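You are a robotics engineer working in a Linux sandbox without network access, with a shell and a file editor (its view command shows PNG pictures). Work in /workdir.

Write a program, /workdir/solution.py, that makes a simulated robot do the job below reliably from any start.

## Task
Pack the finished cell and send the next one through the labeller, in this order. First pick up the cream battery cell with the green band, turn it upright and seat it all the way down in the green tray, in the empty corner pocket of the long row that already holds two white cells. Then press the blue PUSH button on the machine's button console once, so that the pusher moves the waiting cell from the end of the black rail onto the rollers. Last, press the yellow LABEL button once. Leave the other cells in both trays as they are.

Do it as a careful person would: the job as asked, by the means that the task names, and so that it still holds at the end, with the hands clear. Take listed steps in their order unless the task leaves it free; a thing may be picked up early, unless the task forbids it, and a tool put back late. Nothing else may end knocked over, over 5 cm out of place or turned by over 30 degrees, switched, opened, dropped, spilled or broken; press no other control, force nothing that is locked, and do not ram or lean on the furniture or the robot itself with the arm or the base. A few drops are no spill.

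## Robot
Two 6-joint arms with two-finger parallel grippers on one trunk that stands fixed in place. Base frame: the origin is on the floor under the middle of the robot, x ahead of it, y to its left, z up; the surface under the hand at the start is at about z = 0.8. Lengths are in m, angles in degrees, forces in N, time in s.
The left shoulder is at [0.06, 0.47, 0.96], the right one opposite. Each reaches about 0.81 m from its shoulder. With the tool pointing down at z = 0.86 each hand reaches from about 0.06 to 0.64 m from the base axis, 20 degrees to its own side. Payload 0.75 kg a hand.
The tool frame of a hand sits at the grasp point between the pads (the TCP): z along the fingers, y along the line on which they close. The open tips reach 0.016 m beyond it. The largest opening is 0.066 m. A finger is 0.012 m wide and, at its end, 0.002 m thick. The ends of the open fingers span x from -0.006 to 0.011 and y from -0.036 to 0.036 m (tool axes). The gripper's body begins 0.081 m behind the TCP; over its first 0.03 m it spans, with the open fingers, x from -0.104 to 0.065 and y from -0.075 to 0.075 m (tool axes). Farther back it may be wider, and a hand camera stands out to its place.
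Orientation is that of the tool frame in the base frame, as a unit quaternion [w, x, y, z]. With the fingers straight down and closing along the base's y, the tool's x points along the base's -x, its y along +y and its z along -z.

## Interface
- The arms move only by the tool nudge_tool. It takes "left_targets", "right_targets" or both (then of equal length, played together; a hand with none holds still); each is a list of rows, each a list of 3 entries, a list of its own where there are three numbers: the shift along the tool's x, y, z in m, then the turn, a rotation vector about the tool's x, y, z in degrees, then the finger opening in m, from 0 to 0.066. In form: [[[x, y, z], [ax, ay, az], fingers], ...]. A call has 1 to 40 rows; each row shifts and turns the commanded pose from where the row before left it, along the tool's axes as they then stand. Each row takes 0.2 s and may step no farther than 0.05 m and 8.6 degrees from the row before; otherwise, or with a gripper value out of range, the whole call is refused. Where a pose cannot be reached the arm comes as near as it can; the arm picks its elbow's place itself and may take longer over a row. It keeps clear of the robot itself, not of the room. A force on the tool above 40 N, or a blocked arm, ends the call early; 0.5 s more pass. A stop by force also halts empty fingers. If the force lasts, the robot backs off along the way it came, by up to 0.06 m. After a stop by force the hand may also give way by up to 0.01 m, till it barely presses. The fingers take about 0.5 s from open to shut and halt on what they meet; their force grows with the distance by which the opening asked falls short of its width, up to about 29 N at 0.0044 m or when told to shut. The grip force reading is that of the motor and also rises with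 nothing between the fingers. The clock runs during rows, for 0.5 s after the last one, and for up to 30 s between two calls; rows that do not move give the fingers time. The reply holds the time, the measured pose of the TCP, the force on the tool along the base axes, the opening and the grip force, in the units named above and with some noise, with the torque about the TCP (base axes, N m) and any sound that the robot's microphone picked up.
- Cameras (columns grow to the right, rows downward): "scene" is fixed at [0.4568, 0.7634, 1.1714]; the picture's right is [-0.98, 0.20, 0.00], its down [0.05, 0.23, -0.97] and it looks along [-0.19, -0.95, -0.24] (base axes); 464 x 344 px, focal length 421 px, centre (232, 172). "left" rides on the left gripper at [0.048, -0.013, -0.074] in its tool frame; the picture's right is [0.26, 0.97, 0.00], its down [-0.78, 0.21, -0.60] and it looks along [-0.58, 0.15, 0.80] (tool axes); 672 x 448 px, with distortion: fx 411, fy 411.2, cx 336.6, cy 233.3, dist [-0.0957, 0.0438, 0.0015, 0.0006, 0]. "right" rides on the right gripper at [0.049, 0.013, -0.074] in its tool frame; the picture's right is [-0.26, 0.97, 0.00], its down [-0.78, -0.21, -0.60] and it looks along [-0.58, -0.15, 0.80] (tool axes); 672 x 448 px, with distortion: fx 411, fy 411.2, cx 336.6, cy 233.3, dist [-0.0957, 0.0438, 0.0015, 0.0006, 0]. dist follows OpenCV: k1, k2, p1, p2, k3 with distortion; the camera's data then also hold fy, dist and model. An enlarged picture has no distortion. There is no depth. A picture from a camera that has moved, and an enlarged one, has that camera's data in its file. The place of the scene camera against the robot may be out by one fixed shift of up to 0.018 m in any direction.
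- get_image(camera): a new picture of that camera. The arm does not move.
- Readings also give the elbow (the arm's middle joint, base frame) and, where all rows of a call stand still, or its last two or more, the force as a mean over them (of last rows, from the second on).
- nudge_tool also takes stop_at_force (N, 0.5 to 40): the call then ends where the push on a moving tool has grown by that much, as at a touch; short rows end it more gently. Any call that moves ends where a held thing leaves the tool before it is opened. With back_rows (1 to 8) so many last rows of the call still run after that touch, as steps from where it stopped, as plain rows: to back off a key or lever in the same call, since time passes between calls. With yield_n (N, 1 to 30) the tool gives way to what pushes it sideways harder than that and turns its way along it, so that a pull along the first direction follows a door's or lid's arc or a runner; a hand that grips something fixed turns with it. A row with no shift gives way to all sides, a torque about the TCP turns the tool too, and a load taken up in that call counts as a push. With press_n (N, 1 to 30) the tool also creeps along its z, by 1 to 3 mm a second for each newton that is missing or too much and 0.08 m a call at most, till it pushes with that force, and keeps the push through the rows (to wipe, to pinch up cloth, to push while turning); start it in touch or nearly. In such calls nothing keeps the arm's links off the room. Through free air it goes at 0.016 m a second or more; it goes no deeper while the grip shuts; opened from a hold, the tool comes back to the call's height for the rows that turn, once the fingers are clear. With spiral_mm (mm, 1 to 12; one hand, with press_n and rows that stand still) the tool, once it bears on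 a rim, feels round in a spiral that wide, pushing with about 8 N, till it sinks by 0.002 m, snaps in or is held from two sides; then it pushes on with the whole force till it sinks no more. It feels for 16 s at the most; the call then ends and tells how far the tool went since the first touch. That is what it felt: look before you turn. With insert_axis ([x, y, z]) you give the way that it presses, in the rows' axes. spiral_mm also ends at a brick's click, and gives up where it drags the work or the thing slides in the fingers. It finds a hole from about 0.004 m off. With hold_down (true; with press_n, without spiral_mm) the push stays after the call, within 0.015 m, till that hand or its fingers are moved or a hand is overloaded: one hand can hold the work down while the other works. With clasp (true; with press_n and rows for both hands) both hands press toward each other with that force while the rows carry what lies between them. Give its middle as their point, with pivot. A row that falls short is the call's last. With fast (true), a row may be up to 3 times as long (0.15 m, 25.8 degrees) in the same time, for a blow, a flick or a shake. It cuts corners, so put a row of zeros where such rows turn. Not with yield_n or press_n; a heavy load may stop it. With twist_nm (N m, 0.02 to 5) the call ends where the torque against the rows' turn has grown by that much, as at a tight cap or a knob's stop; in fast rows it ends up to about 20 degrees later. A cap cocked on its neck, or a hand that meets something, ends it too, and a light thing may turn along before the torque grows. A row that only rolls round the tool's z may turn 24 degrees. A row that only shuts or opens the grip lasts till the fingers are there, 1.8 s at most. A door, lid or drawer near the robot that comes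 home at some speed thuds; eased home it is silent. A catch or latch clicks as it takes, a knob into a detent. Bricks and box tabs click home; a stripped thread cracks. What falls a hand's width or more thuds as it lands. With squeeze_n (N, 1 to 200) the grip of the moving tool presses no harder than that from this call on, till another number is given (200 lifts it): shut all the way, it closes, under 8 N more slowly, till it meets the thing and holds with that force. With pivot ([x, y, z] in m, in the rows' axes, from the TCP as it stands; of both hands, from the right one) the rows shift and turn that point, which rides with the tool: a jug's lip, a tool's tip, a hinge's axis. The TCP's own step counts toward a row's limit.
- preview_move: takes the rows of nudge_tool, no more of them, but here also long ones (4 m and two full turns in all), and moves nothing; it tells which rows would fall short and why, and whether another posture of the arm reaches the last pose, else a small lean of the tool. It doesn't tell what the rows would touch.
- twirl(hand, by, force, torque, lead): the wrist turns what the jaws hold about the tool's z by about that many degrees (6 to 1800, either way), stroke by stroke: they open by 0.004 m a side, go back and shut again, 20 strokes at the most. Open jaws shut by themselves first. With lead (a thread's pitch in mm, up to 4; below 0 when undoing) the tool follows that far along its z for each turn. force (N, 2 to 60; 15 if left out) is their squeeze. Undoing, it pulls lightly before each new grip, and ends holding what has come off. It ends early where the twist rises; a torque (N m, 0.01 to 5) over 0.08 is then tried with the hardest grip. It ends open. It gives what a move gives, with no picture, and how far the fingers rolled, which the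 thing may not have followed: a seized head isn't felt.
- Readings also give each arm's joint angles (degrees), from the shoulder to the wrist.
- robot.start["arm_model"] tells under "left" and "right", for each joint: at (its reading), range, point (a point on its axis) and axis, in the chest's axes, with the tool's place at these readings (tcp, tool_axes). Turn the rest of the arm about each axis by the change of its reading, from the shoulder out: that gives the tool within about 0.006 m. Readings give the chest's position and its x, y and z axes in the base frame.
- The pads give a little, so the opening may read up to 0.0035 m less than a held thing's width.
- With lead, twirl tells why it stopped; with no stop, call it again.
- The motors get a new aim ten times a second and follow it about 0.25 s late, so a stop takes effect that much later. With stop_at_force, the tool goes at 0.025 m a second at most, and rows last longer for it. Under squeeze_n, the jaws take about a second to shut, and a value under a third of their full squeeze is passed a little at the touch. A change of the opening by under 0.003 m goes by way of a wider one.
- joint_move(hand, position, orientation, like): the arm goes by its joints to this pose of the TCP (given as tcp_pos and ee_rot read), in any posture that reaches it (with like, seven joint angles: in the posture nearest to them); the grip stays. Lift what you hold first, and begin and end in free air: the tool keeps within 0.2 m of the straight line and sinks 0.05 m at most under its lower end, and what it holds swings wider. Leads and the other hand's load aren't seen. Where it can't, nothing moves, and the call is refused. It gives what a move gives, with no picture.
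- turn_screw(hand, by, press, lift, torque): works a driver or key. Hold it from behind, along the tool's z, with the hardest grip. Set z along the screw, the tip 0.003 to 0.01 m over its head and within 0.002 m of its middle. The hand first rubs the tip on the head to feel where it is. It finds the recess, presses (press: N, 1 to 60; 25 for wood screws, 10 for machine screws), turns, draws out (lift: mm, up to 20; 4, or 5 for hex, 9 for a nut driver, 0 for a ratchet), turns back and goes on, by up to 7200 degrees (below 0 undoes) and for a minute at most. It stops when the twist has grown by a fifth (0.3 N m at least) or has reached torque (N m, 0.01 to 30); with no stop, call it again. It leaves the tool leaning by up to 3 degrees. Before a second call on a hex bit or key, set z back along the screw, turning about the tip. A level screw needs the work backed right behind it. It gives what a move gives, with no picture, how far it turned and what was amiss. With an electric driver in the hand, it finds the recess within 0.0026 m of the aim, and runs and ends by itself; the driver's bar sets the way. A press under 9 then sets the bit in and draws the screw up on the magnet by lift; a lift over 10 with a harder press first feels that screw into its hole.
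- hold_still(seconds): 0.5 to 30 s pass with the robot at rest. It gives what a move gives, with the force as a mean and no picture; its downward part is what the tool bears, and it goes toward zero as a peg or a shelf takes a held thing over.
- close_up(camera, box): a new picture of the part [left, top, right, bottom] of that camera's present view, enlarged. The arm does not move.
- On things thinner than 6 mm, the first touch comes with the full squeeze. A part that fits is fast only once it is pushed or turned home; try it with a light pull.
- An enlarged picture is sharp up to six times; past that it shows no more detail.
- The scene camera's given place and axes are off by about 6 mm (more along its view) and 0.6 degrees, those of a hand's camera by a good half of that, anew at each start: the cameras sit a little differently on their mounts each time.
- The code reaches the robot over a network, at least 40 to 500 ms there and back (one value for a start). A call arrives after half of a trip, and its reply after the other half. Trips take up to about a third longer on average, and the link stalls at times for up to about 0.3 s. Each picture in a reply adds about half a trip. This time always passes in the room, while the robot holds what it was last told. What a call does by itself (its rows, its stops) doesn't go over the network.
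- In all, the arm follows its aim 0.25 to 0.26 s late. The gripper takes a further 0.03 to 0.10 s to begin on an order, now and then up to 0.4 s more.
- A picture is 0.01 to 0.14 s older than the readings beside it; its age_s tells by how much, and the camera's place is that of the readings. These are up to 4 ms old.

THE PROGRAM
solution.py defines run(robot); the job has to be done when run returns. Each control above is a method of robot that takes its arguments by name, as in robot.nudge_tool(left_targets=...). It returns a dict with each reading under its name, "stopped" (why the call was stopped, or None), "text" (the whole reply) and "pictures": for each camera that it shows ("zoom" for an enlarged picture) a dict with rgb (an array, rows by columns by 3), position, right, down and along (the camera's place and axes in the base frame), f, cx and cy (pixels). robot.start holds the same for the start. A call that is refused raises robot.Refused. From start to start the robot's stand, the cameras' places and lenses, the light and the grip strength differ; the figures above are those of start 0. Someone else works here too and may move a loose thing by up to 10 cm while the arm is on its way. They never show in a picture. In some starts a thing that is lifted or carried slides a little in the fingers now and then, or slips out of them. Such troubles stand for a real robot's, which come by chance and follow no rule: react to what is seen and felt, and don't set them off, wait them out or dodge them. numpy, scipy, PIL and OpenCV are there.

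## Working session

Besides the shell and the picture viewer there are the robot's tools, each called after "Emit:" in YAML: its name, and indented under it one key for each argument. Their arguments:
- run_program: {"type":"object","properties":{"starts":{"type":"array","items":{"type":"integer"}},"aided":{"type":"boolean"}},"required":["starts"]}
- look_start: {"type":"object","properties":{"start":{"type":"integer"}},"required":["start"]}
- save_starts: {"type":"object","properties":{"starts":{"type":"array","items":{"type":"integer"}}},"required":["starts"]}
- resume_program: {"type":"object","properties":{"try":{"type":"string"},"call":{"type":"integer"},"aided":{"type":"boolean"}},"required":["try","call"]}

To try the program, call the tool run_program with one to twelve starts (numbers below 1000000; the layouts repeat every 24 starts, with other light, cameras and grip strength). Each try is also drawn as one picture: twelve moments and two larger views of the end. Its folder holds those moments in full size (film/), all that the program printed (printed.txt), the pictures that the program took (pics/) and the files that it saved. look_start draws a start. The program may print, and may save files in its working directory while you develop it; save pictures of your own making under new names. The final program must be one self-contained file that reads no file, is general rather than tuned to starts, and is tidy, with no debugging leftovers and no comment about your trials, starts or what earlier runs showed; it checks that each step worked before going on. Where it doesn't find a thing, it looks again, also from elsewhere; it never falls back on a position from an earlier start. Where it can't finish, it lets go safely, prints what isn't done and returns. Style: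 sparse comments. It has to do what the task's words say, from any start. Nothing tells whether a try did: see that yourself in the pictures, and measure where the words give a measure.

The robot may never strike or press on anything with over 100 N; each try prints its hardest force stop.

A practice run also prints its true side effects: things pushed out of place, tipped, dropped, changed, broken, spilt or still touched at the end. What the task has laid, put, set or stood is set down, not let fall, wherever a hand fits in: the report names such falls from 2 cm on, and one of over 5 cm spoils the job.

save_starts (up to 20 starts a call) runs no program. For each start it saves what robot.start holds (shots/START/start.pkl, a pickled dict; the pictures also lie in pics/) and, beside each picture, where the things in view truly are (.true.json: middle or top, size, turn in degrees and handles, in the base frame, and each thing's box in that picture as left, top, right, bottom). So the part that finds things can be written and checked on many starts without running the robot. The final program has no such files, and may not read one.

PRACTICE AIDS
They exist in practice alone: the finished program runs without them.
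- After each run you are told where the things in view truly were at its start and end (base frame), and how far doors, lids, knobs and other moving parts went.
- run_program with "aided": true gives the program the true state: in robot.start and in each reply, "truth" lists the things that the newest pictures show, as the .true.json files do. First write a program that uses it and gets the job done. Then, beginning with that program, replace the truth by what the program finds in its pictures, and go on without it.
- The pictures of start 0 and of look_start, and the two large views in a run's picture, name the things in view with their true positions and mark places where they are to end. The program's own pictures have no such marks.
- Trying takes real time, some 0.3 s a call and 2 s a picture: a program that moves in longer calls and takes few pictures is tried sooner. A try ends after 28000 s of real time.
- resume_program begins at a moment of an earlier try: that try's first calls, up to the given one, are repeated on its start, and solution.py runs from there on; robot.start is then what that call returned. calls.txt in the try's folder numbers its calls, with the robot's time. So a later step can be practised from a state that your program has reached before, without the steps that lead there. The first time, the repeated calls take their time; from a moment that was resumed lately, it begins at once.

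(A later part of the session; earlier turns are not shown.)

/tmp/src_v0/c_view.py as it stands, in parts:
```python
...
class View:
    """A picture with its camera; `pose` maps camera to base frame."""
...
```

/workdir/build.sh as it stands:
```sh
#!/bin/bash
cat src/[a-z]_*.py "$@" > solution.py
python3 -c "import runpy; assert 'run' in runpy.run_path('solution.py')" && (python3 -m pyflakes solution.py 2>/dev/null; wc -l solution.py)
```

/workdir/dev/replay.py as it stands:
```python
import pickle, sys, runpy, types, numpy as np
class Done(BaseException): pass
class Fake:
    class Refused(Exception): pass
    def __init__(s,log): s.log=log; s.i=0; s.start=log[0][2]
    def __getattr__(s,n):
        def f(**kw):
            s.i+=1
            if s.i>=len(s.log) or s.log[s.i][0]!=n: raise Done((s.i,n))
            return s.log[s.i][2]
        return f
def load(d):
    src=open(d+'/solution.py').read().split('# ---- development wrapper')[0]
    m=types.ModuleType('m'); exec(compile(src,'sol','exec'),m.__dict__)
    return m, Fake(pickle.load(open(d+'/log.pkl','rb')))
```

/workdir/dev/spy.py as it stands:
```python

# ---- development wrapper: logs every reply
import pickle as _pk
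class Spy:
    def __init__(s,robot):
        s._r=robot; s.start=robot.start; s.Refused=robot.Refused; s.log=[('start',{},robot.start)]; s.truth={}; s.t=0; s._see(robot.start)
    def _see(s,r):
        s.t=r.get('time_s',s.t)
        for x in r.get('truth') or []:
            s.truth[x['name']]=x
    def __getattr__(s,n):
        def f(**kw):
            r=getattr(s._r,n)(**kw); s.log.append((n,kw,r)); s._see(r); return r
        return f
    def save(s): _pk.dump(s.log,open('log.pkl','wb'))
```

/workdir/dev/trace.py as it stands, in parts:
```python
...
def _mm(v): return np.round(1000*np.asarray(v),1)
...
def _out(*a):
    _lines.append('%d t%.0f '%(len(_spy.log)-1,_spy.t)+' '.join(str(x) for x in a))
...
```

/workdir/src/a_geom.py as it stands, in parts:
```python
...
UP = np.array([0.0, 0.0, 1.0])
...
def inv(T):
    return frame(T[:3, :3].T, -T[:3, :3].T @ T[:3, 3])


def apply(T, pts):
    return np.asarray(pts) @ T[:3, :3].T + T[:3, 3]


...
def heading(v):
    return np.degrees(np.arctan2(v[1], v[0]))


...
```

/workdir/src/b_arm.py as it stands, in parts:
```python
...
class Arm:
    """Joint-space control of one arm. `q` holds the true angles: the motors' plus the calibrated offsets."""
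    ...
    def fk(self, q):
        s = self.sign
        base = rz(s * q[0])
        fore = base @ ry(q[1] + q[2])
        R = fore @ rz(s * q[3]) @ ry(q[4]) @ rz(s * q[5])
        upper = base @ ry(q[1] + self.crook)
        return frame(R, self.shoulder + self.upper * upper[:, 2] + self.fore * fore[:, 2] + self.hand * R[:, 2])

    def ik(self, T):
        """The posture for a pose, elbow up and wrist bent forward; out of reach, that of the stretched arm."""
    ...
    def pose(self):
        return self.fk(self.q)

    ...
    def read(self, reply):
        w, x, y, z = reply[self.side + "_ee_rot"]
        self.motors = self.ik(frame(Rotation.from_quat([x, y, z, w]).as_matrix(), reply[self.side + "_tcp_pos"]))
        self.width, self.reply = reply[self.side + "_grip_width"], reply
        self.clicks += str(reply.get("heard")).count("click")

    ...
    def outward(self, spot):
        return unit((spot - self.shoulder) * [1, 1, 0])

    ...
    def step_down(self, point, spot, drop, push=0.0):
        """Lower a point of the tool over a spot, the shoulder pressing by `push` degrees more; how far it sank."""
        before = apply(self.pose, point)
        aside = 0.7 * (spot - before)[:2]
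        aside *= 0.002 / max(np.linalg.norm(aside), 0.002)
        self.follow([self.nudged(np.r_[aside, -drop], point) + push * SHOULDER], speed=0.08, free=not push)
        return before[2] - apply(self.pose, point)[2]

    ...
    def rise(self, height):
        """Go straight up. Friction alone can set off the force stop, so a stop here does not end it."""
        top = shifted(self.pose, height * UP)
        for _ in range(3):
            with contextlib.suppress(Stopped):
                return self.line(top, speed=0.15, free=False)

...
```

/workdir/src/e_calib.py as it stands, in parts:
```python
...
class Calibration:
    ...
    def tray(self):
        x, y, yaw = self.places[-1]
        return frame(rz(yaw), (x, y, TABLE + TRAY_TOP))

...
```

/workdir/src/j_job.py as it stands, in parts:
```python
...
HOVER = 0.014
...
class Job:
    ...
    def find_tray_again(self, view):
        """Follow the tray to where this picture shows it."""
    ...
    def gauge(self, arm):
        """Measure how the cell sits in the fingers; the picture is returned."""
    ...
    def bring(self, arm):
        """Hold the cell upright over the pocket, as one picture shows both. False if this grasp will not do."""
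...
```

```bash
cd /workdir; for s in 14 12; do echo == $s; grep -vE "note_c|gauge|find_tray" runs/032_start$s/trace.txt | awk '/ step_down /{printf "%s ", substr($0,index($0,"["));next}{print ""; print}' | grep -v '^$' | cut -c1-330 | sed -n 3,20p; done
```

```text
== 14
40 t143 bring True [ 71.  42.  71. -51.  76. -72.] foot-rim [ 2.5  2.4 16.5] tilt [-0.   0.4] ([0.373, -0.03, 0.877], 101.0, 1)
[ 2.1  0.2 16.5] [-1.1 -0.2 12. ] [-1.6 -0.5  9.8] [-0.9  0.4  8.2] [-0.4  0.2  6.3] [0.8 0.5 4.6] [2.7 1.7 2. ] [3.7 1.4 2. ] [2.3 0.8 0.7] [ 0.7 -0.3 -0.1] [ 0.8 -1.1 -0.3] [ 1.1 -1.3 -0.3] [ 1.1 -1.4 -0.2] [ 1.4 -0.9  0.2] [ 0.8 -1.   0.1] [-1.   0.3 -2.1] [-0.7 -0.2 -3.8] 
58 t176 TRIAL B-[ 3.9 -1.6]S+
61 t180 bring True [ 71.  41.  72. -51.  75. -71.] foot-rim [ 3.1  1.1 15.3] tilt [-0.3 -0.1] ([0.373, -0.032, 0.876], 101.0, 1)
[ 0.3 -0.2 13.8] [-0.5  0.3  9.5] [-0.9 -0.1  7. ] [3.5 1.6 9.4] [2.6 1.4 6.1] [-0.   0.5  3. ] [-0.4 -0.6  2.2] [-1.  -0.8 -0.7] [-0. -1. -0.] [ 0.1 -1.  -0. ] [ 0.5 -0.9 -0.1] [ 0.8 -0.9 -0.3] [-0.2 -1.1 -0.3] [ 0.7 -1.7 -0.1] [ 0.7 -1.4 -0.2] [ 2.  -1.9 -0.3] 
79 t211 TRIAL B-[ 2.  -1.7]S-[ 1.5 -0.7]
82 t217 bring True [ 72.  42.  72. -51.  76. -71.] foot-rim [ 0.9 -0.6 10.4] tilt [-0.4  0.7] ([0.372, -0.032, 0.87], 101.0, 1)
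[-0.4 -0.4  6.4] [-0.9 -0.1  4. ] [0.3 0.7 1. ] [ 2.4 -0.5  1.5] [0.8 0.6 0.4] [ 1.4 -0.5  0.5] [ 2.2 -0.4  0.7] [ 1.9 -0.1  0.7] [1.7 0.6 0.6] [1.5 0.8 0.5] [8.1 2.3 2.9] [11.3  3.3  2.7] [15.2  4.2  3.2] [18.6  4.7  4. ] 
98 t246 TRIAL A-[6.7 0. ]S-[15.1  4.5]
103 t255 bring True [ 71.  42.  71. -51.  76. -71.] foot-rim [ 1.8  3.6 16.4] tilt [-0.1 -0.3] ([0.373, -0.028, 0.876], 102.0, 1)
[ 2.3  1.3 15.5] [-0.1  0.2 12.6] [ 0.7 -1.1 12.1] [ 0.3 -0.3 10.5] [0.4 0.4 9.6] [0.8 0.4 8.3] [0.4 0.3 6.2] [-0.   0.3  4.8] [0.1 0.  1.8] [-0.8 -0.2  0.2] [-0.9 -0.   0.3] [ 0.8 -0.2  0.1] [ 1.7 -0.4  0.1] [ 1.8 -0.6  0.1] [ 1.8 -0.1  0.1] [ 2.8 -0.2  0. ] [ 3.6 -0.2  0. ] [ 4.6 -0.6 -0.1] 
123 t288 TRIAL B-[ 4.3 -0.8]S-[ 2.9 -0.3]
126 t295 bring True [ 71.  42.  72. -51.  75. -71.] foot-rim [ 1.8  0.4 11.8] tilt [-0.1  0.6] ([0.373, -0.031, 0.872], 102.0, 1)
[-1.3 -0.6  6.2] [1.4 0.2 6.3] [ 1.9 -0.   5. ] [0.4 0.3 2.1] [0.3 0.3 1.2] [ 0.2  0.4 -0.2] [ 0.5 -0.3  0.1] [ 2.  -0.8  0.3] [ 2.2 -1.   0.3] [ 2.3 -1.4  0.3] [ 1.9 -1.   0.6] [ 2.  -1.7  0.3] [ 3.2 -2.3  0.5] [ 4.6 -2.8  0.6] 
142 t322 TRIAL B-[ 4.5 -1.6]S-[ 2.6 -1.6]
145 t329 bring True [ 71.  42.  71. -51.  76. -71.] foot-rim [ 1.3  1.5 14.6] tilt [-0.1  0.2] ([0.372, -0.03, 0.875], 102.0, 1)
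[ 1.4  0.5 11. ] [0.4 0.  7.7] [-0.2 -0.2  6.2] [-0.4 -0.2  4.7] [-0.4 -0.2  3.2] [-0.4  0.2  1.7] [ 0.2  0.1 -1.9] [ 0.4 -0.5 -0. ] [-0.2 -0.8 -0. ] [0.8 0.4 0.3] [0.4 0.4 0.2] [ 1.1 -0.   0.2] [ 1.2 -1.1  0.1] [ 0.6 -1.1  0.1] [ 1.8 -0.3  0. ] [ 2.4 -0.2 -0.2] [ 2.9 -0.2 -0.2] [ 3.1 -0.6 -0.2] 
165 t365 TRIAL A-[ 4.4 -1.2]S-[1.4 0.1]
== 12
40 t129 bring True [ 73.  43.  72. -57.  78. -67.] foot-rim [ 0.4 -3.4 12.3] tilt [0.3 0. ] ([0.371, -0.036, 0.872], 99.0, 1)
[0.  0.8 9.1] [-0.9 -1.1  6.4] [-0.9 -1.3  1.9] [-0.1 -1.1 -0.1] [-0.2 -1.1 -0.1] [ 0.2 -1.  -0.1] [ 0.3 -0.9 -0.1] [ 0.6 -0.9 -0.4] [ 0.8 -0.7 -0.5] [ 0.8 -1.7 -0.4] [ 0.9 -2.6 -0.4] [ 0.9 -3.6 -0.4] 
54 t147 TRIAL B-[ 0. -3.]S-[ 0.1 -3. ]
57 t152 bring True [ 73.  43.  72. -57.  79. -68.] foot-rim [ 0.5 -3.7 13. ] tilt [0.1 0.6] ([0.371, -0.036, 0.874], 99.0, 2)
[ 0.9  0.4 11. ] [0.1 0.1 9.2] [0.2 0.3 8.8] [0.7 0.7 8.3] [ 0.6 -0.2  6.3] [-0.2 -1.3  3.2] [-0.1 -1.   2.3] [-1.1 -1.6 -1.7] [-0.6 -1.4 -0.8] [-0.1 -1.2 -0.9] [ 0.  -1.1 -0.9] [ 0.5 -0.7 -0.9] [ 2.5 -0.  -0.5] [ 2.5 -1.  -0.5] [ 2.6 -2.1 -0.6] [ 2.4 -3.  -0.6] 
75 t176 TRIAL B-[-0.1 -3.3]S-[ 1.8 -2.7]
80 t184 bring True [ 73.  43.  72. -57.  79. -67.] foot-rim [ 0.2 -4.1 13.4] tilt [-0.2  0.5] ([0.37, -0.036, 0.875], 99.0, 2)
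[1.7 1.4 8.6] [2.6 0.5 7.8] [1.3 0.  7.2] [2.1 0.2 5.8] [-0.5 -0.4  2.5] [-0.3 -0.3  1.8] [0.1 0.1 1.1] [ 0.  -0.3 -1.1] [-0.7 -0.4 -1.5] [-0.2 -0.4 -1.2] [ 0.8 -0.7 -1.6] [ 0.7 -0.9 -1.6] [ 0.2 -1.  -1.7] [ 0.3 -0.7 -1.7] [ 0.2 -0.7 -1.7] [ 2.5 -1.1 -0.3] [ 3.1 -1.9 -0.3] [ 3.7 -2.9 -0.2] [ 4.2 -3.8 -0.3] 
101 t215 TRIAL A-[ 1.8 -2.8]S-[ 1.9 -3.2]
104 t220 bring True [ 73.  43.  72. -57.  79. -68.] foot-rim [ 0.4 -2.2 16.8] tilt [0.  0.4] ([0.371, -0.034, 0.877], 99.0, 1)
[-0.   0.3 14.1] [-0.5  0.2 12.9] [-0.6 -0.3  9.1] [-0.6 -0.6  6. ] [ 0.3 -0.4  5.9] [ 0.1 -0.2  3.8] [ 0.3 -0.3  1.4] [ 1.3 -0.1  0.7] [ 1.  -0.7 -0. ] [ 1.1 -0.9 -0. ] [ 1.3 -0.9 -0.1] [ 1.3 -1.  -0.1] [ 1.7 -1.8 -0.3] [ 2.6 -3.2 -0.6] [ 2.9 -4.4 -0.6] [ 3.1 -5.6 -0.6] 
122 t244 TRIAL B-[ 0.7 -3.6]S-[ 1.9 -4.6]
127 t251 bring True [ 73.  43.  71. -57.  79. -68.] foot-rim [ 2.3 -3.2 14.8] tilt [0.  0.2] ([0.373, -0.035, 0.875], 99.0, 1)
[ 1.1 -0.6 12.1] [ 0.4 -1.1  9.7] [ 0.4 -1.1  9.4] [ 0.4 -0.5  9.1] [ 0.4 -0.2  7.4] [0.6 0.1 6.3] [0.5 0.6 4.9] [-1.   0.2  1.4] [-1.6 -0.6 -1. ] [-0.5 -0.7 -0.2] [ 0.2 -1.2 -0.3] [ 0.8 -1.  -0.3] [ 2.  -0.7 -0.3] [ 1.8 -0.5 -0.1] [ 2.1 -1.6 -0.1] [ 2.5 -2.6 -0.2] [ 2.9 -3.7 -0.3] 
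146 t277 TRIAL B-[ 1.2 -3.1]S-[ 1.2 -3. ]
149 t282 bring True [ 73.  44.  72. -57.  79. -68.] foot-rim [ 1.3 -3.6 11.7] tilt [-0.   0.6] ([0.372, -0.035, 0.872], 99.0, 2)
[ 0.6 -0.6  6.3] [0.4 0.1 5.5] [-0.1  0.3  2. ] [0.  0.4 0.5] [-0.2  0.5  1.4] [-0.4 -0.7  0.1] [-1.1 -0.9 -0.2] [-1.4 -1.2 -0.2] [-1.9 -1.4 -0.2] [-1.9 -1.2 -0.2] [-2.1 -1.1 -0.4] [ 1.4 -0.6 -1.1] [ 1.3 -1.6 -1.1] [ 0.8 -1.  -1. ] [-0.6  0.2 -3.6] 
165 t308 TRIAL A-[-0.3 -3.3]S+
```

```bash
cd /workdir && cat > dev/exp12.py <<'E'

# ---- what changes on the way down
def _seat(self, arm):
    for k in range(4):
        if not self.bring(arm): break
        rim0=apply(self.tray,self.pocket); o=arm.outward(rim0); B=np.array([o,np.cross(UP,o),UP]); foot=self.held[:3,3].copy()
        _out('TRIAL',k,'q',np.array2string(arm.motors,precision=2),'enc',_mm(B@(apply(arm.pose,foot)-rim0)))
        low=0
        for i in range(14):
            z=apply(arm.pose,foot)[2]-rim0[2]
            low+=z<0.0012
            if low>2 or z<-0.003: break
            arm.step_down(foot,rim0,0.002,push=0.02*(z<0.002))
            self.find_tray_again(self.gauge(arm))
            _out('STEP','q',np.array2string(arm.motors,precision=2),'enc',_mm(B@(apply(arm.pose,foot)-rim0)),'rim',_mm(B@(apply(self.tray,self.pocket)-rim0)),'held',_mm(B@arm.pose[:3,:3]@(self.held[:3,3]-foot)),'yaw %.1f'%heading(self.tray[:,0]))
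        arm.rise(HOVER+self.tray[2,3]-apply(arm.pose,self.held[:3,3])[2])
    raise SystemExit
Job.seat=_seat
_run0=_run
def _run(r):
    try: _run0(r)
    except SystemExit: pass
E
./build.sh dev/spy.py dev/trace.py dev/exp12.py
```

```text
1449 solution.py
```

Emit:
run_program:
  starts: [12,14]
  aided: true

```text
start 12: the program ran to its end; ended at 221 s after 124 calls; force stops 0; side effects: done cell is still touched; picture: runs/033_start12/film.png
truly, at the start (base frame, m): labelled cell middle [0.38, 0.095, 0.811], turned 0.0 degrees; green finished tray pocket two top [0.371, -0.033, 0.803], turned -180.0 degrees; blue push button middle [0.517, -0.069, 0.857], slid to -0.0 (shut 0.0, open 0.003); yellow label button middle [0.517, -0.109, 0.857], slid to -0.0 (shut 0.0, open 0.003); stock cell middle [0.371, -0.147, 0.838], turned -90.0 degrees; stock cell middle [0.409, -0.147, 0.838], turned -90.0 degrees; red emergency stop middle [0.517, -0.242, 0.877], slid to 0.0 (shut 0.0, open 0.006); stock cell middle [0.371, -0.109, 0.838], turned -90.0 degrees; black reset button middle [0.517, -0.189, 0.857], slid to -0.0 (shut 0.0, open 0.003); green cycle button middle [0.517, -0.149, 0.857], slid to -0.0 (shut 0.0, open 0.003); green finished tray middle [0.39, -0.09, 0.813], turned -180.0 degrees; red main switch middle [0.571, -0.242, 0.862], turned to 90.0 degrees (shut 0.0, open 90.0); white feed button middle [0.517, -0.029, 0.857], slid to -0.0 (shut 0.0, open 0.003); new cell middle [0.519, 0.053, 0.838], turned -61.0 degrees; new cell middle [0.519, 0.091, 0.838], turned -99.0 degrees; new cell middle [0.519, 0.129, 0.838], turned 94.0 degrees
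truly, at the end (base frame, m): labelled cell middle [0.373, -0.04, 0.876], turned 90.0 degrees; green finished tray pocket two top [0.371, -0.033, 0.803], turned 180.0 degrees; blue push button middle [0.517, -0.069, 0.857], slid to -0.0 (shut 0.0, open 0.003); yellow label button middle [0.517, -0.109, 0.857], slid to -0.0 (shut 0.0, open 0.003); stock cell middle [0.371, -0.109, 0.838], turned -90.0 degrees; green finished tray middle [0.39, -0.09, 0.813], turned 180.0 degrees; stock cell middle [0.371, -0.147, 0.838], turned -90.0 degrees; stock cell middle [0.409, -0.147, 0.838], turned -90.0 degrees; white feed button middle [0.517, -0.029, 0.857], slid to -0.0 (shut 0.0, open 0.003); new cell middle [0.519, 0.053, 0.838], turned -61.0 degrees; green cycle button middle [0.517, -0.149, 0.857], slid to -0.0 (shut 0.0, open 0.003); new cell middle [0.519, 0.091, 0.838], turned -99.0 degrees; purple returned cell middle [0.557, 0.053, 0.838], turned -20.0 degrees; black reset button middle [0.517, -0.189, 0.857], slid to -0.0 (shut 0.0, open 0.003); new cell middle [0.519, 0.129, 0.838], turned 94.0 degrees; blue returned cell middle [0.557, 0.091, 0.838], turned -70.0 degrees
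truly, parts that move: blue push button slides from 0 (shut) to 3 (open) mm: -0 at the start, -0 to -0 on the way, -0 at the end; yellow label button slides from 0 (shut) to 3 (open) mm: -0 at the start, -0 to -0 on the way, -0 at the end; red emergency stop slides from 0 (shut) to 6 (open) mm: 0 at the start, 0 to 0 on the way, 0 at the end; black reset button slides from 0 (shut) to 3 (open) mm: -0 at the start, -0 to -0 on the way, -0 at the end; green cycle button slides from 0 (shut) to 3 (open) mm: -0 at the start, -0 to -0 on the way, -0 at the end; red main switch turns from 0 (shut) to 90 (open) degrees: 90 at the start, 90 to 90 on the way, 90 at the end; white feed button slides from 0 (shut) to 3 (open) mm: -0 at the start, -0 to -0 on the way, -0 at the end; tester contact pin slides from 0 (shut) to 4 (open) mm: -0 at the start, -0 to -0 on the way, -0 at the end
cpu 38 heard [] {'pick': 1, 'feel_in': 0, 'lay_down': 0, 'recover': 0, 'back_away': 0, 'EXC': 0}

start 14: the program ran to its end; ended at 361 s after 181 calls; force stops 0; side effects: done cell is still touched; picture: runs/033_start14/film.png
truly, at the start (base frame, m): labelled cell middle [0.38, 0.095, 0.811], turned 0.0 degrees; green finished tray pocket two top [0.371, -0.033, 0.803], turned -180.0 degrees; blue push button middle [0.517, -0.069, 0.857], slid to -0.0 (shut 0.0, open 0.003); yellow label button middle [0.517, -0.109, 0.857], slid to -0.0 (shut 0.0, open 0.003); stock cell middle [0.371, -0.147, 0.838], turned -90.0 degrees; stock cell middle [0.371, -0.109, 0.838], turned -90.0 degrees; stock cell middle [0.409, -0.147, 0.838], turned -90.0 degrees; green finished tray middle [0.39, -0.09, 0.813], turned -180.0 degrees; red emergency stop middle [0.517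, -0.242, 0.877], slid to 0.0 (shut 0.0, open 0.006); green cycle button middle [0.517, -0.149, 0.857], slid to -0.0 (shut 0.0, open 0.003); black reset button middle [0.517, -0.189, 0.857], slid to -0.0 (shut 0.0, open 0.003); white feed button middle [0.517, -0.029, 0.857], slid to -0.0 (shut 0.0, open 0.003); new cell middle [0.519, 0.091, 0.838], turned -99.0 degrees; new cell middle [0.519, 0.129, 0.838], turned 94.0 degrees; new cell middle [0.519, 0.053, 0.838], turned -61.0 degrees; red main switch middle [0.571, -0.242, 0.862], turned to 90.0 degrees (shut 0.0, open 90.0)
truly, at the end (base frame, m): labelled cell middle [0.375, -0.022, 0.876], turned 92.0 degrees; green finished tray pocket two top [0.371, -0.033, 0.803], turned -180.0 degrees; blue push button middle [0.517, -0.069, 0.857], slid to -0.0 (shut 0.0, open 0.003); yellow label button middle [0.517, -0.109, 0.857], slid to -0.0 (shut 0.0, open 0.003); stock cell middle [0.371, -0.109, 0.838], turned -90.0 degrees; green finished tray middle [0.39, -0.09, 0.813], turned -180.0 degrees; stock cell middle [0.371, -0.147, 0.838], turned -90.0 degrees; stock cell middle [0.409, -0.147, 0.838], turned -90.0 degrees; white feed button middle [0.517, -0.029, 0.857], slid to -0.0 (shut 0.0, open 0.003); new cell middle [0.519, 0.053, 0.838], turned -61.0 degrees; new cell middle [0.519, 0.091, 0.838], turned -99.0 degrees; green cycle button middle [0.517, -0.149, 0.857], slid to -0.0 (shut 0.0, open 0.003); purple returned cell middle [0.557, 0.053, 0.838], turned -20.0 degrees; new cell middle [0.519, 0.129, 0.838], turned 94.0 degrees; blue returned cell middle [0.557, 0.091, 0.838], turned -70.0 degrees; black infeed tray middle [0.538, 0.11, 0.813], turned -90.0 degrees
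truly, parts that move: blue push button slides from 0 (shut) to 3 (open) mm: -0 at the start, -0 to -0 on the way, -0 at the end; yellow label button slides from 0 (shut) to 3 (open) mm: -0 at the start, -0 to -0 on the way, -0 at the end; red emergency stop slides from 0 (shut) to 6 (open) mm: 0 at the start, 0 to 0 on the way, 0 at the end; green cycle button slides from 0 (shut) to 3 (open) mm: -0 at the start, -0 to -0 on the way, -0 at the end; black reset button slides from 0 (shut) to 3 (open) mm: -0 at the start, -0 to -0 on the way, -0 at the end; white feed button slides from 0 (shut) to 3 (open) mm: -0 at the start, -0 to -0 on the way, -0 at the end; red main switch turns from 0 (shut) to 90 (open) degrees: 90 at the start, 90 to 90 on the way, 90 at the end; red tester probe slides from 0 (shut) to 13 (open) mm: 0 at the start, 0 to 0 on the way, 0 at the end
cpu 56 heard [] {'pick': 1, 'feel_in': 0, 'lay_down': 0, 'recover': 0, 'back_away': 0, 'EXC': 0}
```

```bash
cd /workdir && for s in 12 14; do echo == $s; grep -E "TRIAL|STEP" runs/033_start$s/trace.txt | cut -d' ' -f3- | sed 's/  */ /g'; done
```

```text
== 12
TRIAL 0 q [ 71.85 49.84 59.52 -53.24 91.56 -72.16] enc [-1. -2.4 13.2]
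STEP q [ 71.84 49.94 59.83 -53.26 91.09 -72.18] enc [-0.9 -2.3 10.5] rim [ 0.3 -0.1 -0.4] held [0. 0.1 0. ] yaw 1.1
STEP q [ 71.83 49.88 60.53 -53.31 90.36 -71.83] enc [-0.9 -2.4 7.3] rim [-0. -0.3 0.3] held [0. 0.1 0. ] yaw 1.2
STEP q [ 71.84 49.98 60.78 -53.3 90.21 -71.54] enc [-1.5 -2.4 5.2] rim [0.2 0.1 0.4] held [0.1 0.1 0. ] yaw 1.2
STEP q [ 71.81 49.92 61.54 -53.41 89.51 -70.86] enc [-1.6 -3. 2. ] rim [ 0.2 -0.3 -0.3] held [0.1 0. 0. ] yaw 1.1
STEP q [ 71.83 49.92 61.95 -53.56 89.36 -70.77] enc [-2.6 -3.6 0.4] rim [ 0.2 -0.1 0.1] held [0.1 0.1 0. ] yaw 1.1
STEP q [ 71.83 49.84 62.36 -54.02 89.17 -70.51] enc [-2.5 -4.8 0.4] rim [ 0.1 -0.3 -0.1] held [0.2 0.2 0.1] yaw 1.1
STEP q [ 71.87 49.76 62.57 -54.13 89.06 -70.19] enc [-2.5 -4.8 0.4] rim [ 0.1 -0.3 -0.1] held [0.1 0.2 0. ] yaw 1.1
TRIAL 1 q [ 71.68 49.35 60.04 -53.23 91.23 -71.84] enc [-1.3 -3.4 15.3]
STEP q [ 71.73 49.57 59.9 -53.26 90.61 -71.71] enc [ 1.3 -2. 13.3] rim [-0.2 0.4 -0.3] held [-0. -0. -0.] yaw 1.1
STEP q [ 71.72 49.56 60.97 -53.47 90.03 -71.3 ] enc [-0.7 -3.3 8.7] rim [-0.1 0. -0. ] held [0. 0. 0.] yaw 1.1
STEP q [ 71.74 49.52 61.65 -53.46 89.24 -70.54] enc [-0.4 -2.8 5.1] rim [-0.2 0. -0. ] held [0.1 0. 0. ] yaw 1.1
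STEP q [ 71.75 49.51 61.46 -53.43 89.06 -70.55] enc [ 1.2 -2. 5.8] rim [-0.4 0.1 0.6] held [ 0. 0. -0.] yaw 1.1
STEP q [ 71.77 49.5 62.65 -53.72 88.46 -70.05] enc [-1.3 -3.3 0.8] rim [-0.4 -0.1 0.9] held [0.2 0. 0.1] yaw 1.2
STEP q [ 71.8 49.45 62.76 -53.88 87.96 -70.04] enc [ 0.5 -2.7 0.6] rim [-0.3 0.2 0.7] held [0.2 0. 0. ] yaw 1.2
STEP q [ 71.86 49.12 63.57 -54.23 87.41 -69.68] enc [ 0.3 -2.9 0.4] rim [-0.2 -0.1 0. ] held [0.2 0. 0. ] yaw 1.1
TRIAL 2 q [ 71.84 49.51 60.1 -52.9 91.34 -71.63] enc [-2.4 -1.5 13. ]
STEP q [ 71.85 49.58 60.73 -52.88 90.74 -71.05] enc [-2.8 -1.5 8.9] rim [0.3 0. 0. ] held [0. 0. 0.1] yaw 1.1
STEP q [ 71.84 49.53 61.63 -52.97 90.03 -70.59] enc [-3.7 -1.9 5. ] rim [-0.1 -0.1 0.6] held [0.1 0. 0.1] yaw 1.1
STEP q [ 71.71 49.57 61.61 -52.9 89.51 -70.38] enc [-1.8 -2.2 3.8] rim [0.1 0.1 0.6] held [ 0.1 -0. 0.1] yaw 1.1
STEP q [ 71.64 49.57 61.94 -52.91 89.17 -69.96] enc [-1.8 -2.8 2. ] rim [ 0.1 -0.1 0.7] held [0.2 0.1 0.1] yaw 1.1
STEP q [ 71.63 49.59 62.17 -52.99 89.03 -69.96] enc [-2.3 -3.2 0.9] rim [0.2 0. 0.4] held [0. 0. 0.1] yaw 1.1
STEP q [ 71.61 49.39 62.7 -53.38 88.63 -69.77] enc [-1.9 -4.4 1. ] rim [-0.2 -0.2 1.1] held [0.1 0.1 0. ] yaw 1.2
STEP q [ 71.63 49.24 63.07 -53.55 88.35 -69.34] enc [-1.7 -4.5 0.9] rim [ 0.2 -0.1 0.4] held [0.1 0.1 0. ] yaw 1.1
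TRIAL 3 q [ 71.8 49.72 59.32 -53.22 91.7 -72.04] enc [-0.6 -2.2 15.2]
STEP q [ 71.81 49.73 59.67 -53.08 90.95 -71.35] enc [ 0.8 -1. 12.4] rim [-0.1 0. 0.5] held [-0. 0. 0.] yaw 1.1
STEP q [ 71.82 49.75 61.01 -53.14 90.46 -71.1 ] enc [-3.1 -2.4 6.1] rim [-0. 0. 0.] held [0.2 0.2 0.1] yaw 1.1
STEP q [ 71.8 49.72 61.31 -53.15 90.24 -71.07] enc [-3.6 -2.6 4.8] rim [ 0.1 -0.1 -0.2] held [0.2 0.1 0. ] yaw 1.1
STEP q [ 71.78 49.69 62.07 -53.16 89.48 -70.26] enc [-3.7 -2.7 1. ] rim [-0.3 -0. 0.4] held [0.2 0.1 0. ] yaw 1.2
STEP q [ 71.74 49.74 62.27 -53.46 89.27 -70.26] enc [-3.4 -3.7 0.2] rim [ 0. -0.1 -0.2] held [0.2 0.3 0.1] yaw 1.1
STEP q [ 71.67 49.68 62.44 -53.64 89.13 -70.15] enc [-3.1 -4.9 0.3] rim [-0.2 -0.2 0.4] held [0.2 0.2 0.1] yaw 1.1
== 14
TRIAL 0 q [ 72.96 50.42 59.5 -53.27 89.29 -66.82] enc [-0.1 1.1 9.6]
STEP q [ 72.68 51.16 58.72 -53.3 89.31 -67.18] enc [ 1.6 -0.9 6.4] rim [ 0.1 -0.1 -0. ] held [-0.1 0. 0.1] yaw 0.1
STEP q [ 72.67 51.2 57.87 -53.29 89.42 -67.46] enc [4.7 0. 9.8] rim [ 0. -0.2 -0. ] held [-0.2 -0. 0.1] yaw 0.1
STEP q [ 72.71 51.2 57.89 -53.32 89.26 -67.11] enc [5.5 0.5 9.5] rim [-0.2 0.1 -0.1] held [-0.2 -0.1 0. ] yaw 0.1
STEP q [ 72.73 51.11 57.85 -53.34 89.25 -66.96] enc [ 6. 0.8 10.6] rim [-0.2 -0.1 -0.1] held [-0.2 -0. 0.1] yaw 0.2
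STEP q [ 72.72 51.05 57.73 -53.35 89.06 -67.38] enc [ 7.1 1.2 11.4] rim [-0.1 -0.1 -0.2] held [-0.3 0.1 0.1] yaw 0.2
STEP q [ 72.7 51.06 57.19 -53.35 89.33 -67.71] enc [ 8.2 1.4 14. ] rim [ 0.2 -0.1 -0.1] held [-0.2 -0. 0.1] yaw 0.1
STEP q [ 72.63 51. 57.28 -53.33 89.22 -67.84] enc [ 8.2 0.7 14. ] rim [ 0.1 -0.2 -0.9] held [-0.1 -0. 0. ] yaw 0.0
STEP q [ 72.55 51.04 56.91 -53.33 89.3 -68.03] enc [ 9.3 0.3 15.3] rim [-0.1 0. -0.6] held [-0.1 -0. 0. ] yaw 0.1
STEP q [ 72.54 51.08 56.75 -53.33 89.32 -68.1 ] enc [ 9.8 0.4 15.6] rim [-0. 0. -1.5] held [-0.1 -0. 0.1] yaw 0.1
STEP q [ 72.49 51.14 56.63 -53.33 89.31 -67.99] enc [10.3 0.1 15.6] rim [ 0.3 -0.2 -0.9] held [-0.2 -0. -0. ] yaw 0.1
STEP q [ 72.45 51.15 56.54 -53.32 89.27 -68.21] enc [10.6 -0. 15.8] rim [ 0.1 -0.1 -0.9] held [-0.1 -0. -0. ] yaw 0.1
STEP q [ 72.43 51.25 56.14 -53.31 89.4 -68.33] enc [11.6 0.1 16.8] rim [ 0.2 -0. -1.4] held [ 0. -0.1 -0.1] yaw 0.0
STEP q [ 72.4 51.26 55.82 -53.31 89.47 -68.54] enc [12.5 0.1 18.1] rim [ 0.2 -0.3 -1.2] held [-0. -0.1 -0. ] yaw 0.0
STEP q [ 72.37 51.28 55.28 -53.33 89.77 -68.96] enc [13.4 0. 20.8] rim [-0. -0.6 -1.3] held [0.1 0.1 0. ] yaw 0.0
TRIAL 1 q [ 72.9 50.51 59.51 -53.32 89.24 -66.92] enc [-0. 0.7 9.4]
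STEP q [ 72.78 50.51 59.5 -53.32 89.17 -66.92] enc [ 0.3 -0.3 9.4] rim [-0.1 -0.1 0.3] held [-0. -0. -0.1] yaw 0.1
STEP q [ 72.77 51.21 58.93 -53.24 89.18 -66.96] enc [1.1 0.2 5.3] rim [0.2 0.1 0.5] held [-0.1 0.1 0. ] yaw 0.1
STEP q [ 72.78 51.93 57.96 -53.23 89.32 -67.26] enc [3.2 0.9 3.1] rim [0. 0.2 0.3] held [-0.3 -0. 0. ] yaw 0.1
STEP q [ 72.79 51.95 57.29 -53.28 89.61 -67.29] enc [5.1 1.5 6.2] rim [0. 0.3 0.4] held [-0.4 0. 0.2] yaw 0.1
STEP q [ 72.78 51.81 57.11 -53.31 89.64 -67.49] enc [6. 1.6 8.3] rim [-0.2 0.1 0.6] held [-0.4 0.1 0.1] yaw 0.1
STEP q [ 72.78 51.77 56.96 -53.31 89.75 -67.63] enc [6.2 1.7 9.5] rim [-0.1 0.2 0.5] held [-0.4 0. 0.1] yaw 0.2
STEP q [ 72.77 51.76 56.84 -53.31 89.82 -67.81] enc [ 6.4 1.6 10.2] rim [-0.1 0.2 0.6] held [-0.2 0. 0. ] yaw 0.1
STEP q [ 72.77 51.77 56.28 -53.3 90.02 -68.09] enc [ 7.8 2.1 12.7] rim [0. 0.3 0.7] held [-0.3 0. 0.1] yaw 0.1
STEP q [ 72.75 51.73 56.08 -53.3 89.93 -67.97] enc [ 9.2 2.4 13.8] rim [-0.2 0.2 0.5] held [-0.2 0. 0.1] yaw 0.2
STEP q [ 72.73 51.77 55.71 -53.24 90.23 -68.53] enc [ 9.1 2.4 15.3] rim [-0. 0.1 -0.1] held [-0.3 0.1 0.1] yaw 0.1
STEP q [ 72.75 51.8 55.33 -53.22 90.17 -68.44] enc [10.9 3.3 16.5] rim [-0.2 0.4 0.7] held [-0.2 0.1 0. ] yaw 0.1
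STEP q [ 72.71 51.98 54.58 -53.2 90.45 -68.8 ] enc [12.4 3.5 18.4] rim [0.1 0.1 0.1] held [-0.2 0. -0. ] yaw 0.1
STEP q [ 72.71 52.03 54.62 -53.2 90.46 -68.78] enc [12.2 3.3 17.8] rim [ 0. 0.1 -0.1] held [-0.2 0.1 0. ] yaw 0.1
STEP q [ 72.7 52.04 55.11 -53.2 89.95 -68.93] enc [11.8 3.3 14.9] rim [ 0.1 0.1 -0.3] held [-0. 0.1 0. ] yaw 0.0
TRIAL 2 q [ 72.76 50.23 59.82 -53.57 89.06 -66.85] enc [ 0.6 -1.5 10.6]
STEP q [ 72.76 50.67 59.75 -53.4 89.09 -67.02] enc [-0.6 -1.3 6.5] rim [ 0.2 -0. 0.1] held [0.2 0.1 0.1] yaw 0.2
STEP q [ 72.78 51.67 58.17 -53.32 89.38 -67.34] enc [2.9 0.2 4.4] rim [ 0.3 -0. 0.1] held [-0.2 0.1 0.1] yaw 0.1
STEP q [ 72.77 51.64 57.15 -53.32 89.61 -67.66] enc [6.4 1.3 9.2] rim [ 0.2 -0. 0.3] held [-0.3 0. 0.1] yaw 0.1
STEP q [ 72.76 51.61 56.51 -53.33 89.68 -67.66] enc [ 9. 2.1 12.3] rim [ 0.2 -0.1 0.1] held [-0.3 0. 0.2] yaw 0.1
STEP q [ 72.76 51.58 56.63 -53.34 89.46 -67.91] enc [ 9.3 2.2 11.9] rim [ 0.2 -0. 0.2] held [-0.3 -0. 0.1] yaw 0.1
STEP q [ 72.75 51.54 56.68 -53.36 89.43 -67.93] enc [ 9.2 2. 12.1] rim [ 0.2 -0. 0.3] held [-0.3 0. 0.2] yaw 0.1
STEP q [ 72.75 51.52 55.79 -53.37 89.71 -68.34] enc [11.8 2.8 16.4] rim [ 0.4 -0.1 0.1] held [-0.1 0. 0.1] yaw 0.1
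STEP q [ 72.74 51.47 55.92 -53.35 89.66 -68.08] enc [11.7 2.7 16.2] rim [ 0. -0.1 -0.1] held [-0.1 0.1 0.1] yaw 0.1
STEP q [ 72.72 51.54 55.67 -53.31 89.77 -68.57] enc [11.8 2.7 16.6] rim [ 0.2 -0.2 0.3] held [-0.1 0.1 0.1] yaw 0.1
STEP q [ 72.69 51.71 54.88 -53.38 89.97 -68.77] enc [14. 2.9 19. ] rim [ 0.4 -0.1 0.2] held [-0.1 0. 0.1] yaw 0.1
STEP q [ 72.71 51.7 54.96 -53.37 90.02 -68.8 ] enc [13.5 3. 18.7] rim [ 0.3 -0.1 -0.5] held [-0.2 0. 0.1] yaw 0.0
STEP q [ 72.7 51.99 54.19 -53.41 90.29 -69.27] enc [14.9 3.3 19.9] rim [ 0.4 -0.1 0.5] held [-0.1 -0.1 0.1] yaw 0.1
STEP q [ 72.71 52.22 54.13 -53.44 90.25 -69.1 ] enc [15. 3.3 18.1] rim [ 0.6 -0. 0.2] held [-0.2 -0.1 0. ] yaw 0.1
STEP q [ 72.7 52.16 53.91 -53.43 90.12 -69.72] enc [16.1 3.7 19.4] rim [ 0.2 -0.1 0.4] held [0. 0. 0.1] yaw 0.1
TRIAL 3 q [ 72.84 50.12 59.31 -53.47 89.37 -66.86] enc [ 1.6 0.1 14. ]
STEP q [ 72.85 49.58 59.25 -53.47 89.1 -66.79] enc [ 4. 1. 18.8] rim [ 0.2 -0. 0.3] held [-0. -0. -0.1] yaw 0.1
STEP q [ 72.82 49.43 59.21 -53.38 89.23 -67. ] enc [ 3.6 0.9 20.3] rim [-0.1 0.1 0.2] held [ 0. -0.1 -0.1] yaw 0.1
STEP q [ 72.82 49.41 59.06 -53.37 89.2 -66.75] enc [ 4.6 1.2 21. ] rim [ 0.1 0.2 -0.1] held [-0.1 -0.1 -0. ] yaw 0.1
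STEP q [ 72.8 49.33 59.07 -53.4 89.17 -66.74] enc [ 4.9 1. 21.8] rim [ 0.3 -0.1 -0.7] held [ 0. -0. -0.1] yaw 0.0
STEP q [ 72.8 49.26 58.54 -53.4 89.3 -67.02] enc [ 6.6 1.5 24.8] rim [ 0.1 -0.1 -0.6] held [-0. -0. -0.1] yaw 0.1
STEP q [ 72.8 49.2 58.17 -53.41 89.48 -67.13] enc [ 7.6 1.8 27.1] rim [-0.1 -0.1 0.3] held [-0. -0. -0.] yaw 0.1
STEP q [ 72.78 49.22 58.52 -53.42 89.02 -67.36] enc [ 7.6 1.8 25. ] rim [ 0.3 -0.3 -0.7] held [-0.1 -0. -0. ] yaw 0.0
STEP q [ 72.8 49.18 58.46 -53.4 89.02 -67.67] enc [ 7.7 2.2 25.6] rim [ 0. 0.1 -0.1] held [-0. -0. -0.] yaw 0.1
STEP q [ 72.79 49.17 58.45 -53.39 89.11 -67.67] enc [ 7.4 2. 25.8] rim [-0.1 0.1 0.2] held [-0. -0.1 -0. ] yaw 0.1
STEP q [ 72.77 49.28 57.78 -53.45 89.21 -67.75] enc [ 9.7 2.3 28. ] rim [0.2 0.1 0.3] held [-0. -0. -0.] yaw 0.1
STEP q [ 72.81 49.33 57.48 -53.47 89.56 -67.95] enc [ 9.5 2.5 29.3] rim [ 0.3 0. -0.4] held [-0. -0. -0.1] yaw 0.0
STEP q [ 72.82 49.38 57.29 -53.49 89.55 -68.08] enc [10.2 2.8 29.8] rim [ 0.1 0.1 -0.6] held [ 0. -0. -0.] yaw 0.1
STEP q [ 72.83 49.49 57.36 -53.49 89.21 -68.25] enc [10.9 3.3 28.1] rim [ 0.3 0.1 -0.6] held [ 0. 0.1 -0. ] yaw 0.1
STEP q [ 72.82 49.49 57.21 -53.49 89.21 -68.48] enc [11.4 3.4 28.7] rim [ 0.2 0. -0.4] held [ 0.1 0.1 -0. ] yaw 0.1
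```

```bash
cd /workdir && python3 - <<'E'
import sys; sys.path.insert(0,'dev')
from replay import *
np.set_printoptions(precision=2,suppress=True,linewidth=200)
for d in ('033_start14','033_start12','032_start17'):
    m,R=load('runs/'+d)
    arms={s:m.Arm(R,s) for s in ('left','right')}
    print(d)
    k=0
    for i in range(1,len(R.log)):
        n,kw,r=R.log[i]
        if n=='get_image' and R.log[i-1][0]=='nudge_tool' and (i<36 and i%4==0 or 40<i<52):
            a=arms[kw['camera']]; a.read(R.log[i-1][2]); q0=a.motors.copy(); T0=a.fk(q0)
            v=m.View(r['pictures'][a.side]); T=v.pose@m.inv(a.given_mount); q1=a.ik(T)
            print(i,a.side[0],'dq',q1-q0,'dpos',1000*(T-T0)[:3,3],'t',round(r['time_s']-R.log[i-1][2]['time_s'],2) if 'time_s' in r else None,[k for k in r if 'tcp' in k])
print(R.log[i][2].keys())
E
```

```text
033_start14
4 l dq [ 0.    0.1  -0.08 -0.03  0.07 -0.04] dpos [ 0.13 -0.12 -0.41] t None []
12 l dq [ 0.14  0.1  -0.11 -0.07 -0.15  0.33] dpos [-0.34 -1.15 -0.34] t None []
20 r dq [-0.21  0.22 -0.25  0.06  0.03  0.08] dpos [ 1.85 -0.24 -0.12] t None []
28 r dq [-0.06  0.41 -0.77 -0.36  0.39  0.32] dpos [ 1.69  0.85 -0.35] t None []
41 r dq [-0.14  0.44 -0.98 -0.17  0.23 -0.44] dpos [2.19 1.58 0.92] t None []
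43 r dq [-0.11  0.42 -0.85 -0.27  0.15 -0.34] dpos [2.08 1.56 0.76] t None []
45 r dq [-0.09  0.45 -0.91 -0.19  0.25 -0.31] dpos [1.7  1.49 0.62] t None []
47 r dq [-0.12  0.32 -0.72 -0.14  0.06 -0.32] dpos [1.87 1.4  0.68] t None []
49 r dq [-0.12  0.41 -0.86 -0.2   0.21 -0.38] dpos [2.01 1.32 0.8 ] t None []
51 r dq [-0.12  0.4  -0.93 -0.16  0.18 -0.35] dpos [1.98 1.65 1.02] t None []
033_start12
4 l dq [ 0.06  0.08 -0.07 -0.07 -0.08  0.  ] dpos [-0.09 -0.67 -0.25] t None []
12 l dq [ 0.05 -0.05  0.27  0.17 -0.18 -0.24] dpos [-0.69  0.16 -0.94] t None []
20 r dq [-0.08 -0.12  0.3  -0.05 -0.14 -0.07] dpos [-0.37 -1.2  -0.82] t None []
42 r dq [-0.17 -0.56  0.96 -0.21 -0.41  0.25] dpos [ 1.31 -2.38  0.99] t None []
44 r dq [-0.19 -0.39  0.68 -0.15 -0.26  0.16] dpos [ 1.38 -2.12  0.73] t None []
46 r dq [-0.23 -0.56  1.   -0.18 -0.5   0.29] dpos [ 1.7  -2.58  0.68] t None []
48 r dq [-0.19 -0.46  0.8  -0.2  -0.42  0.12] dpos [ 1.6  -2.03  0.78] t None []
50 r dq [-0.22 -0.61  0.99 -0.15 -0.47  0.27] dpos [ 1.51 -2.51  1.1 ] t None []
032_start17
4 l dq [ 0.1  -0.08  0.13 -0.09 -0.32  0.17] dpos [-0.39 -0.73  0.14] t None []
12 l dq [-0.15 -0.    0.08  0.2   0.1  -0.24] dpos [ 0.48  0.84 -0.17] t None []
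47 l dq [-0.09 -0.01 -0.01 -0.11  0.15  0.06] dpos [0.17 0.56 0.12] t None []
49 l dq [-0.09  0.03 -0.07 -0.24  0.2   0.13] dpos [ 0.09  0.59 -0.15] t None []
dict_keys(['stopped', 'text', 'time_s', 'left_tcp_pos', 'left_ee_rot', 'left_force', 'left_wrist_torque', 'left_grip_width', 'left_grip_force', 'left_joint angles', 'left_elbow', 'right_tcp_pos', 'right_ee_rot', 'right_force', 'right_wrist_torque', 'right_grip_width', 'right_grip_force', 'right_joint angles', 'right_elbow', "left joints allow a turn about the tool's z of", 'chest position', 'chest axes', 'truth', 'pictures'])
```

```bash
cd /workdir && cat > dev/t_mount.py <<'E'
import sys,pickle,numpy as np
from scipy.spatial.transform import Rotation as Ro
np.set_printoptions(precision=2,suppress=True,linewidth=200)
for d in sys.argv[1:]:
    log=pickle.load(open('runs/'+d+'/log.pkl','rb'))
    for side in ('left','right'):
        A,b,rots=[],[],[]; last=log[0][2]
        for n,kw,r in log:
            if side+'_tcp_pos' in r: last=r
            if side in r.get('pictures',{}):
                p=r['pictures'][side]; w,x,y,z=last[side+'_ee_rot']; R=Ro.from_quat([x,y,z,w]).as_matrix()
                A.append(np.c_[R,np.eye(3)]); b.append(np.array(p['position'])-last[side+'_tcp_pos'])
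                rots.append(R.T@np.c_[p['right'],p['down'],p['along']])
        A=np.vstack(A); b=np.concatenate(b); x=np.linalg.lstsq(A,b,rcond=None)[0]; x0=np.linalg.lstsq(A[:,:3],b,rcond=None)[0]
        rr=Ro.from_matrix(np.array(rots)); e=np.degrees((rr.mean().inv()*rr).as_rotvec())
        print(d,side[0],len(rots),'mount',1000*x[:3],'base',1000*x[3:],'res %.2f'%(1000*np.std(A@x-b)),'res w/o base %.2f'%(1000*np.std(A[:,:3]@x0-b)),'rot sd',e.std(0),'first',e[0],1000*(A@x-b)[:3])
E
python3 dev/t_mount.py 031_start12 031_start13 031_start14 031_start15 031_start16 031_start17 031_start18 031_start19 030_start0; python3 - <<'E'
import pickle
log=pickle.load(open('/workdir/runs/031_start14/log.pkl','rb'))
print(log[41][0],log[41][2]['text'][:600]); print({k:v for k,v in log[41][2]['pictures']['right'].items() if k!='rgb'}); print(log[40][2]['text'][:700])
E
```

```text
031_start12 l 5 mount [ 46.69 -12.31 -71.36] base [-0.79  0.14  0.14] res 0.15 res w/o base 0.35 rot sd [0.06 0.04 0.03] first [ 0.03  0.04 -0.04] [-0.08  0.02 -0.3 ]
031_start12 r 16 mount [ 48.57  12.81 -73.89] base [ 0.62 -0.74  0.68] res 0.17 res w/o base 0.59 rot sd [0.05 0.04 0.07] first [-0.05  0.02  0.01] [-0.18  0.21 -0.32]
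031_start13 l 5 mount [ 48.65 -12.99 -74.26] base [ 0.67  0.31 -0.3 ] res 0.32 res w/o base 0.41 rot sd [0.07 0.13 0.17] first [0.1  0.13 0.05] [-0.01 -0.12  0.22]
031_start13 r 14 mount [ 48.65  12.93 -74.11] base [-0.85  0.18  0.23] res 0.24 res w/o base 0.46 rot sd [0.07 0.08 0.09] first [ 0.07 -0.    0.04] [ 0.2  -0.04 -0.1 ]
031_start14 l 5 mount [ 48.42 -12.91 -74.  ] base [ 0.33 -0.72  0.01] res 0.19 res w/o base 0.45 rot sd [0.09 0.04 0.04] first [-0.07 -0.05  0.01] [ 0.15 -0.21 -0.06]
031_start14 r 24 mount [ 48.56  12.76 -73.92] base [0.44 0.92 0.64] res 0.23 res w/o base 0.41 rot sd [0.07 0.06 0.08] first [-0.09  0.1   0.03] [-0.13 -0.17  0.02]
031_start15 l 16 mount [ 48.42 -12.87 -73.93] base [-0.34 -0.65  0.04] res 0.23 res w/o base 0.38 rot sd [0.07 0.06 0.07] first [0.07 0.06 0.05] [ 0.08 -0.06  0.23]
031_start15 r 7 mount [ 49.68  13.07 -73.53] base [ 0.83  0.32 -0.05] res 0.35 res w/o base 0.44 rot sd [0.05 0.08 0.05] first [-0.01 -0.01 -0.03] [-0.    0.08 -0.23]
031_start16 l 5 mount [ 48.69 -12.92 -73.85] base [ 0.18 -0.9  -0.1 ] res 0.12 res w/o base 0.46 rot sd [0.09 0.04 0.05] first [-0.1   0.03 -0.04] [-0.17  0.04  0.21]
031_start16 r 19 mount [ 48.57  12.95 -74.01] base [0.47 1.11 0.55] res 0.14 res w/o base 0.43 rot sd [0.08 0.03 0.04] first [-0.07  0.06  0.04] [-0.08  0.    0.01]
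031_start17 l 14 mount [ 48.55 -12.89 -73.97] base [-0.18  0.47  0.02] res 0.18 res w/o base 0.30 rot sd [0.08 0.07 0.06] first [ 0.02 -0.03 -0.05] [-0.01 -0.06 -0.05]
031_start17 r 7 mount [ 48.79  12.72 -73.85] base [-0.32 -0.58  0.35] res 0.13 res w/o base 0.21 rot sd [0.09 0.09 0.06] first [-0.   -0.1   0.01] [ 0.06 -0.02 -0.04]
031_start18 l 5 mount [ 48.61 -12.93 -74.13] base [ 0.09  0.55 -0.17] res 0.08 res w/o base 0.30 rot sd [0.07 0.05 0.03] first [-0.11  0.08 -0.01] [-0.1   0.07  0.12]
031_start18 r 14 mount [ 48.58  12.91 -73.96] base [-0.59 -0.67  0.36] res 0.18 res w/o base 0.31 rot sd [0.06 0.08 0.05] first [-0.03  0.12  0.01] [ 0.17  0.28 -0.02]
031_start19 l 5 mount [ 48.59 -12.89 -74.19] base [-0.26 -0.92 -0.21] res 0.14 res w/o base 0.41 rot sd [0.11 0.08 0.08] first [-0.09  0.01 -0.04] [ 0.   -0.1  -0.09]
031_start19 r 22 mount [ 48.57  12.87 -73.9 ] base [0.91 0.49 0.58] res 0.17 res w/o base 0.32 rot sd [0.13 0.06 0.07] first [-0.15  0.01  0.05] [ 0.06  0.11 -0.16]
030_start0 l 17 mount [ 48.59 -12.87 -73.86] base [0.79 0.06 0.09] res 0.36 res w/o base 0.47 rot sd [0.09 0.07 0.06] first [-0.04  0.07 -0.07] [ 0.01 -0.1  -0.22]
030_start0 r 5 mount [ 48.59  12.97 -74.01] base [-0.81  0.81  0.45] res 0.21 res w/o base 0.69 rot sd [0.06 0.05 0.05] first [-0.05  0.04 -0.01] [0.27 0.08 0.14]
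get_image taken
{'position': array([ 0.3284, -0.0252,  0.9728]), 'right': array([-0.6103, -0.7599, -0.2238]), 'down': array([-0.704 ,  0.6498, -0.2865]), 'along': array([ 0.3632, -0.0173, -0.9315]), 'f': 411.0, 'cx': 336.6, 'cy': 233.3, 'fy': 411.2, 'dist': array([-0.0957,  0.0438,  0.0015,  0.0006,  0.    ]), 'model': 'radial', 'age_s': 0.033}
time_s: 144.2
left_tcp_pos: [0.223, 0.3338, 1.1343]
left_ee_rot: [-0.001, -0.001, 1.0, -0.007]
left_force: [0.5, -0.2, -0.3]
left_wrist_torque: [-0.01, 0.01, 0.03]
left_grip_width: 0.066
left_grip_force: 0.1
left_joint angles: [39.2, -26.1, 0.0, 100.9, 0.8, 104.8, 39.5]
left_elbow: [-0.0011, 0.519, 1.2561]
right_tcp_pos: [0.363, -0.03, 0.8905]
right_ee_rot: [0.113, 0.857, -0.234, 0.446]
right_force: [-0.6, -1.4, 3.9]
right_wrist_torque: [-0.18, 0.12, -0.3]
right_grip_width: 0.0201
right_grip_force: 33.1
right_joint angles: [72.8, 48.6, 0.0, 62.5, -53.1, 87.4, -64.9]
right_elbow: [0.1379, -0.2169, 1.1141]
right joints allow a turn about the tool's z of: [240.0, -110.0]
chest position: [-0.000
```

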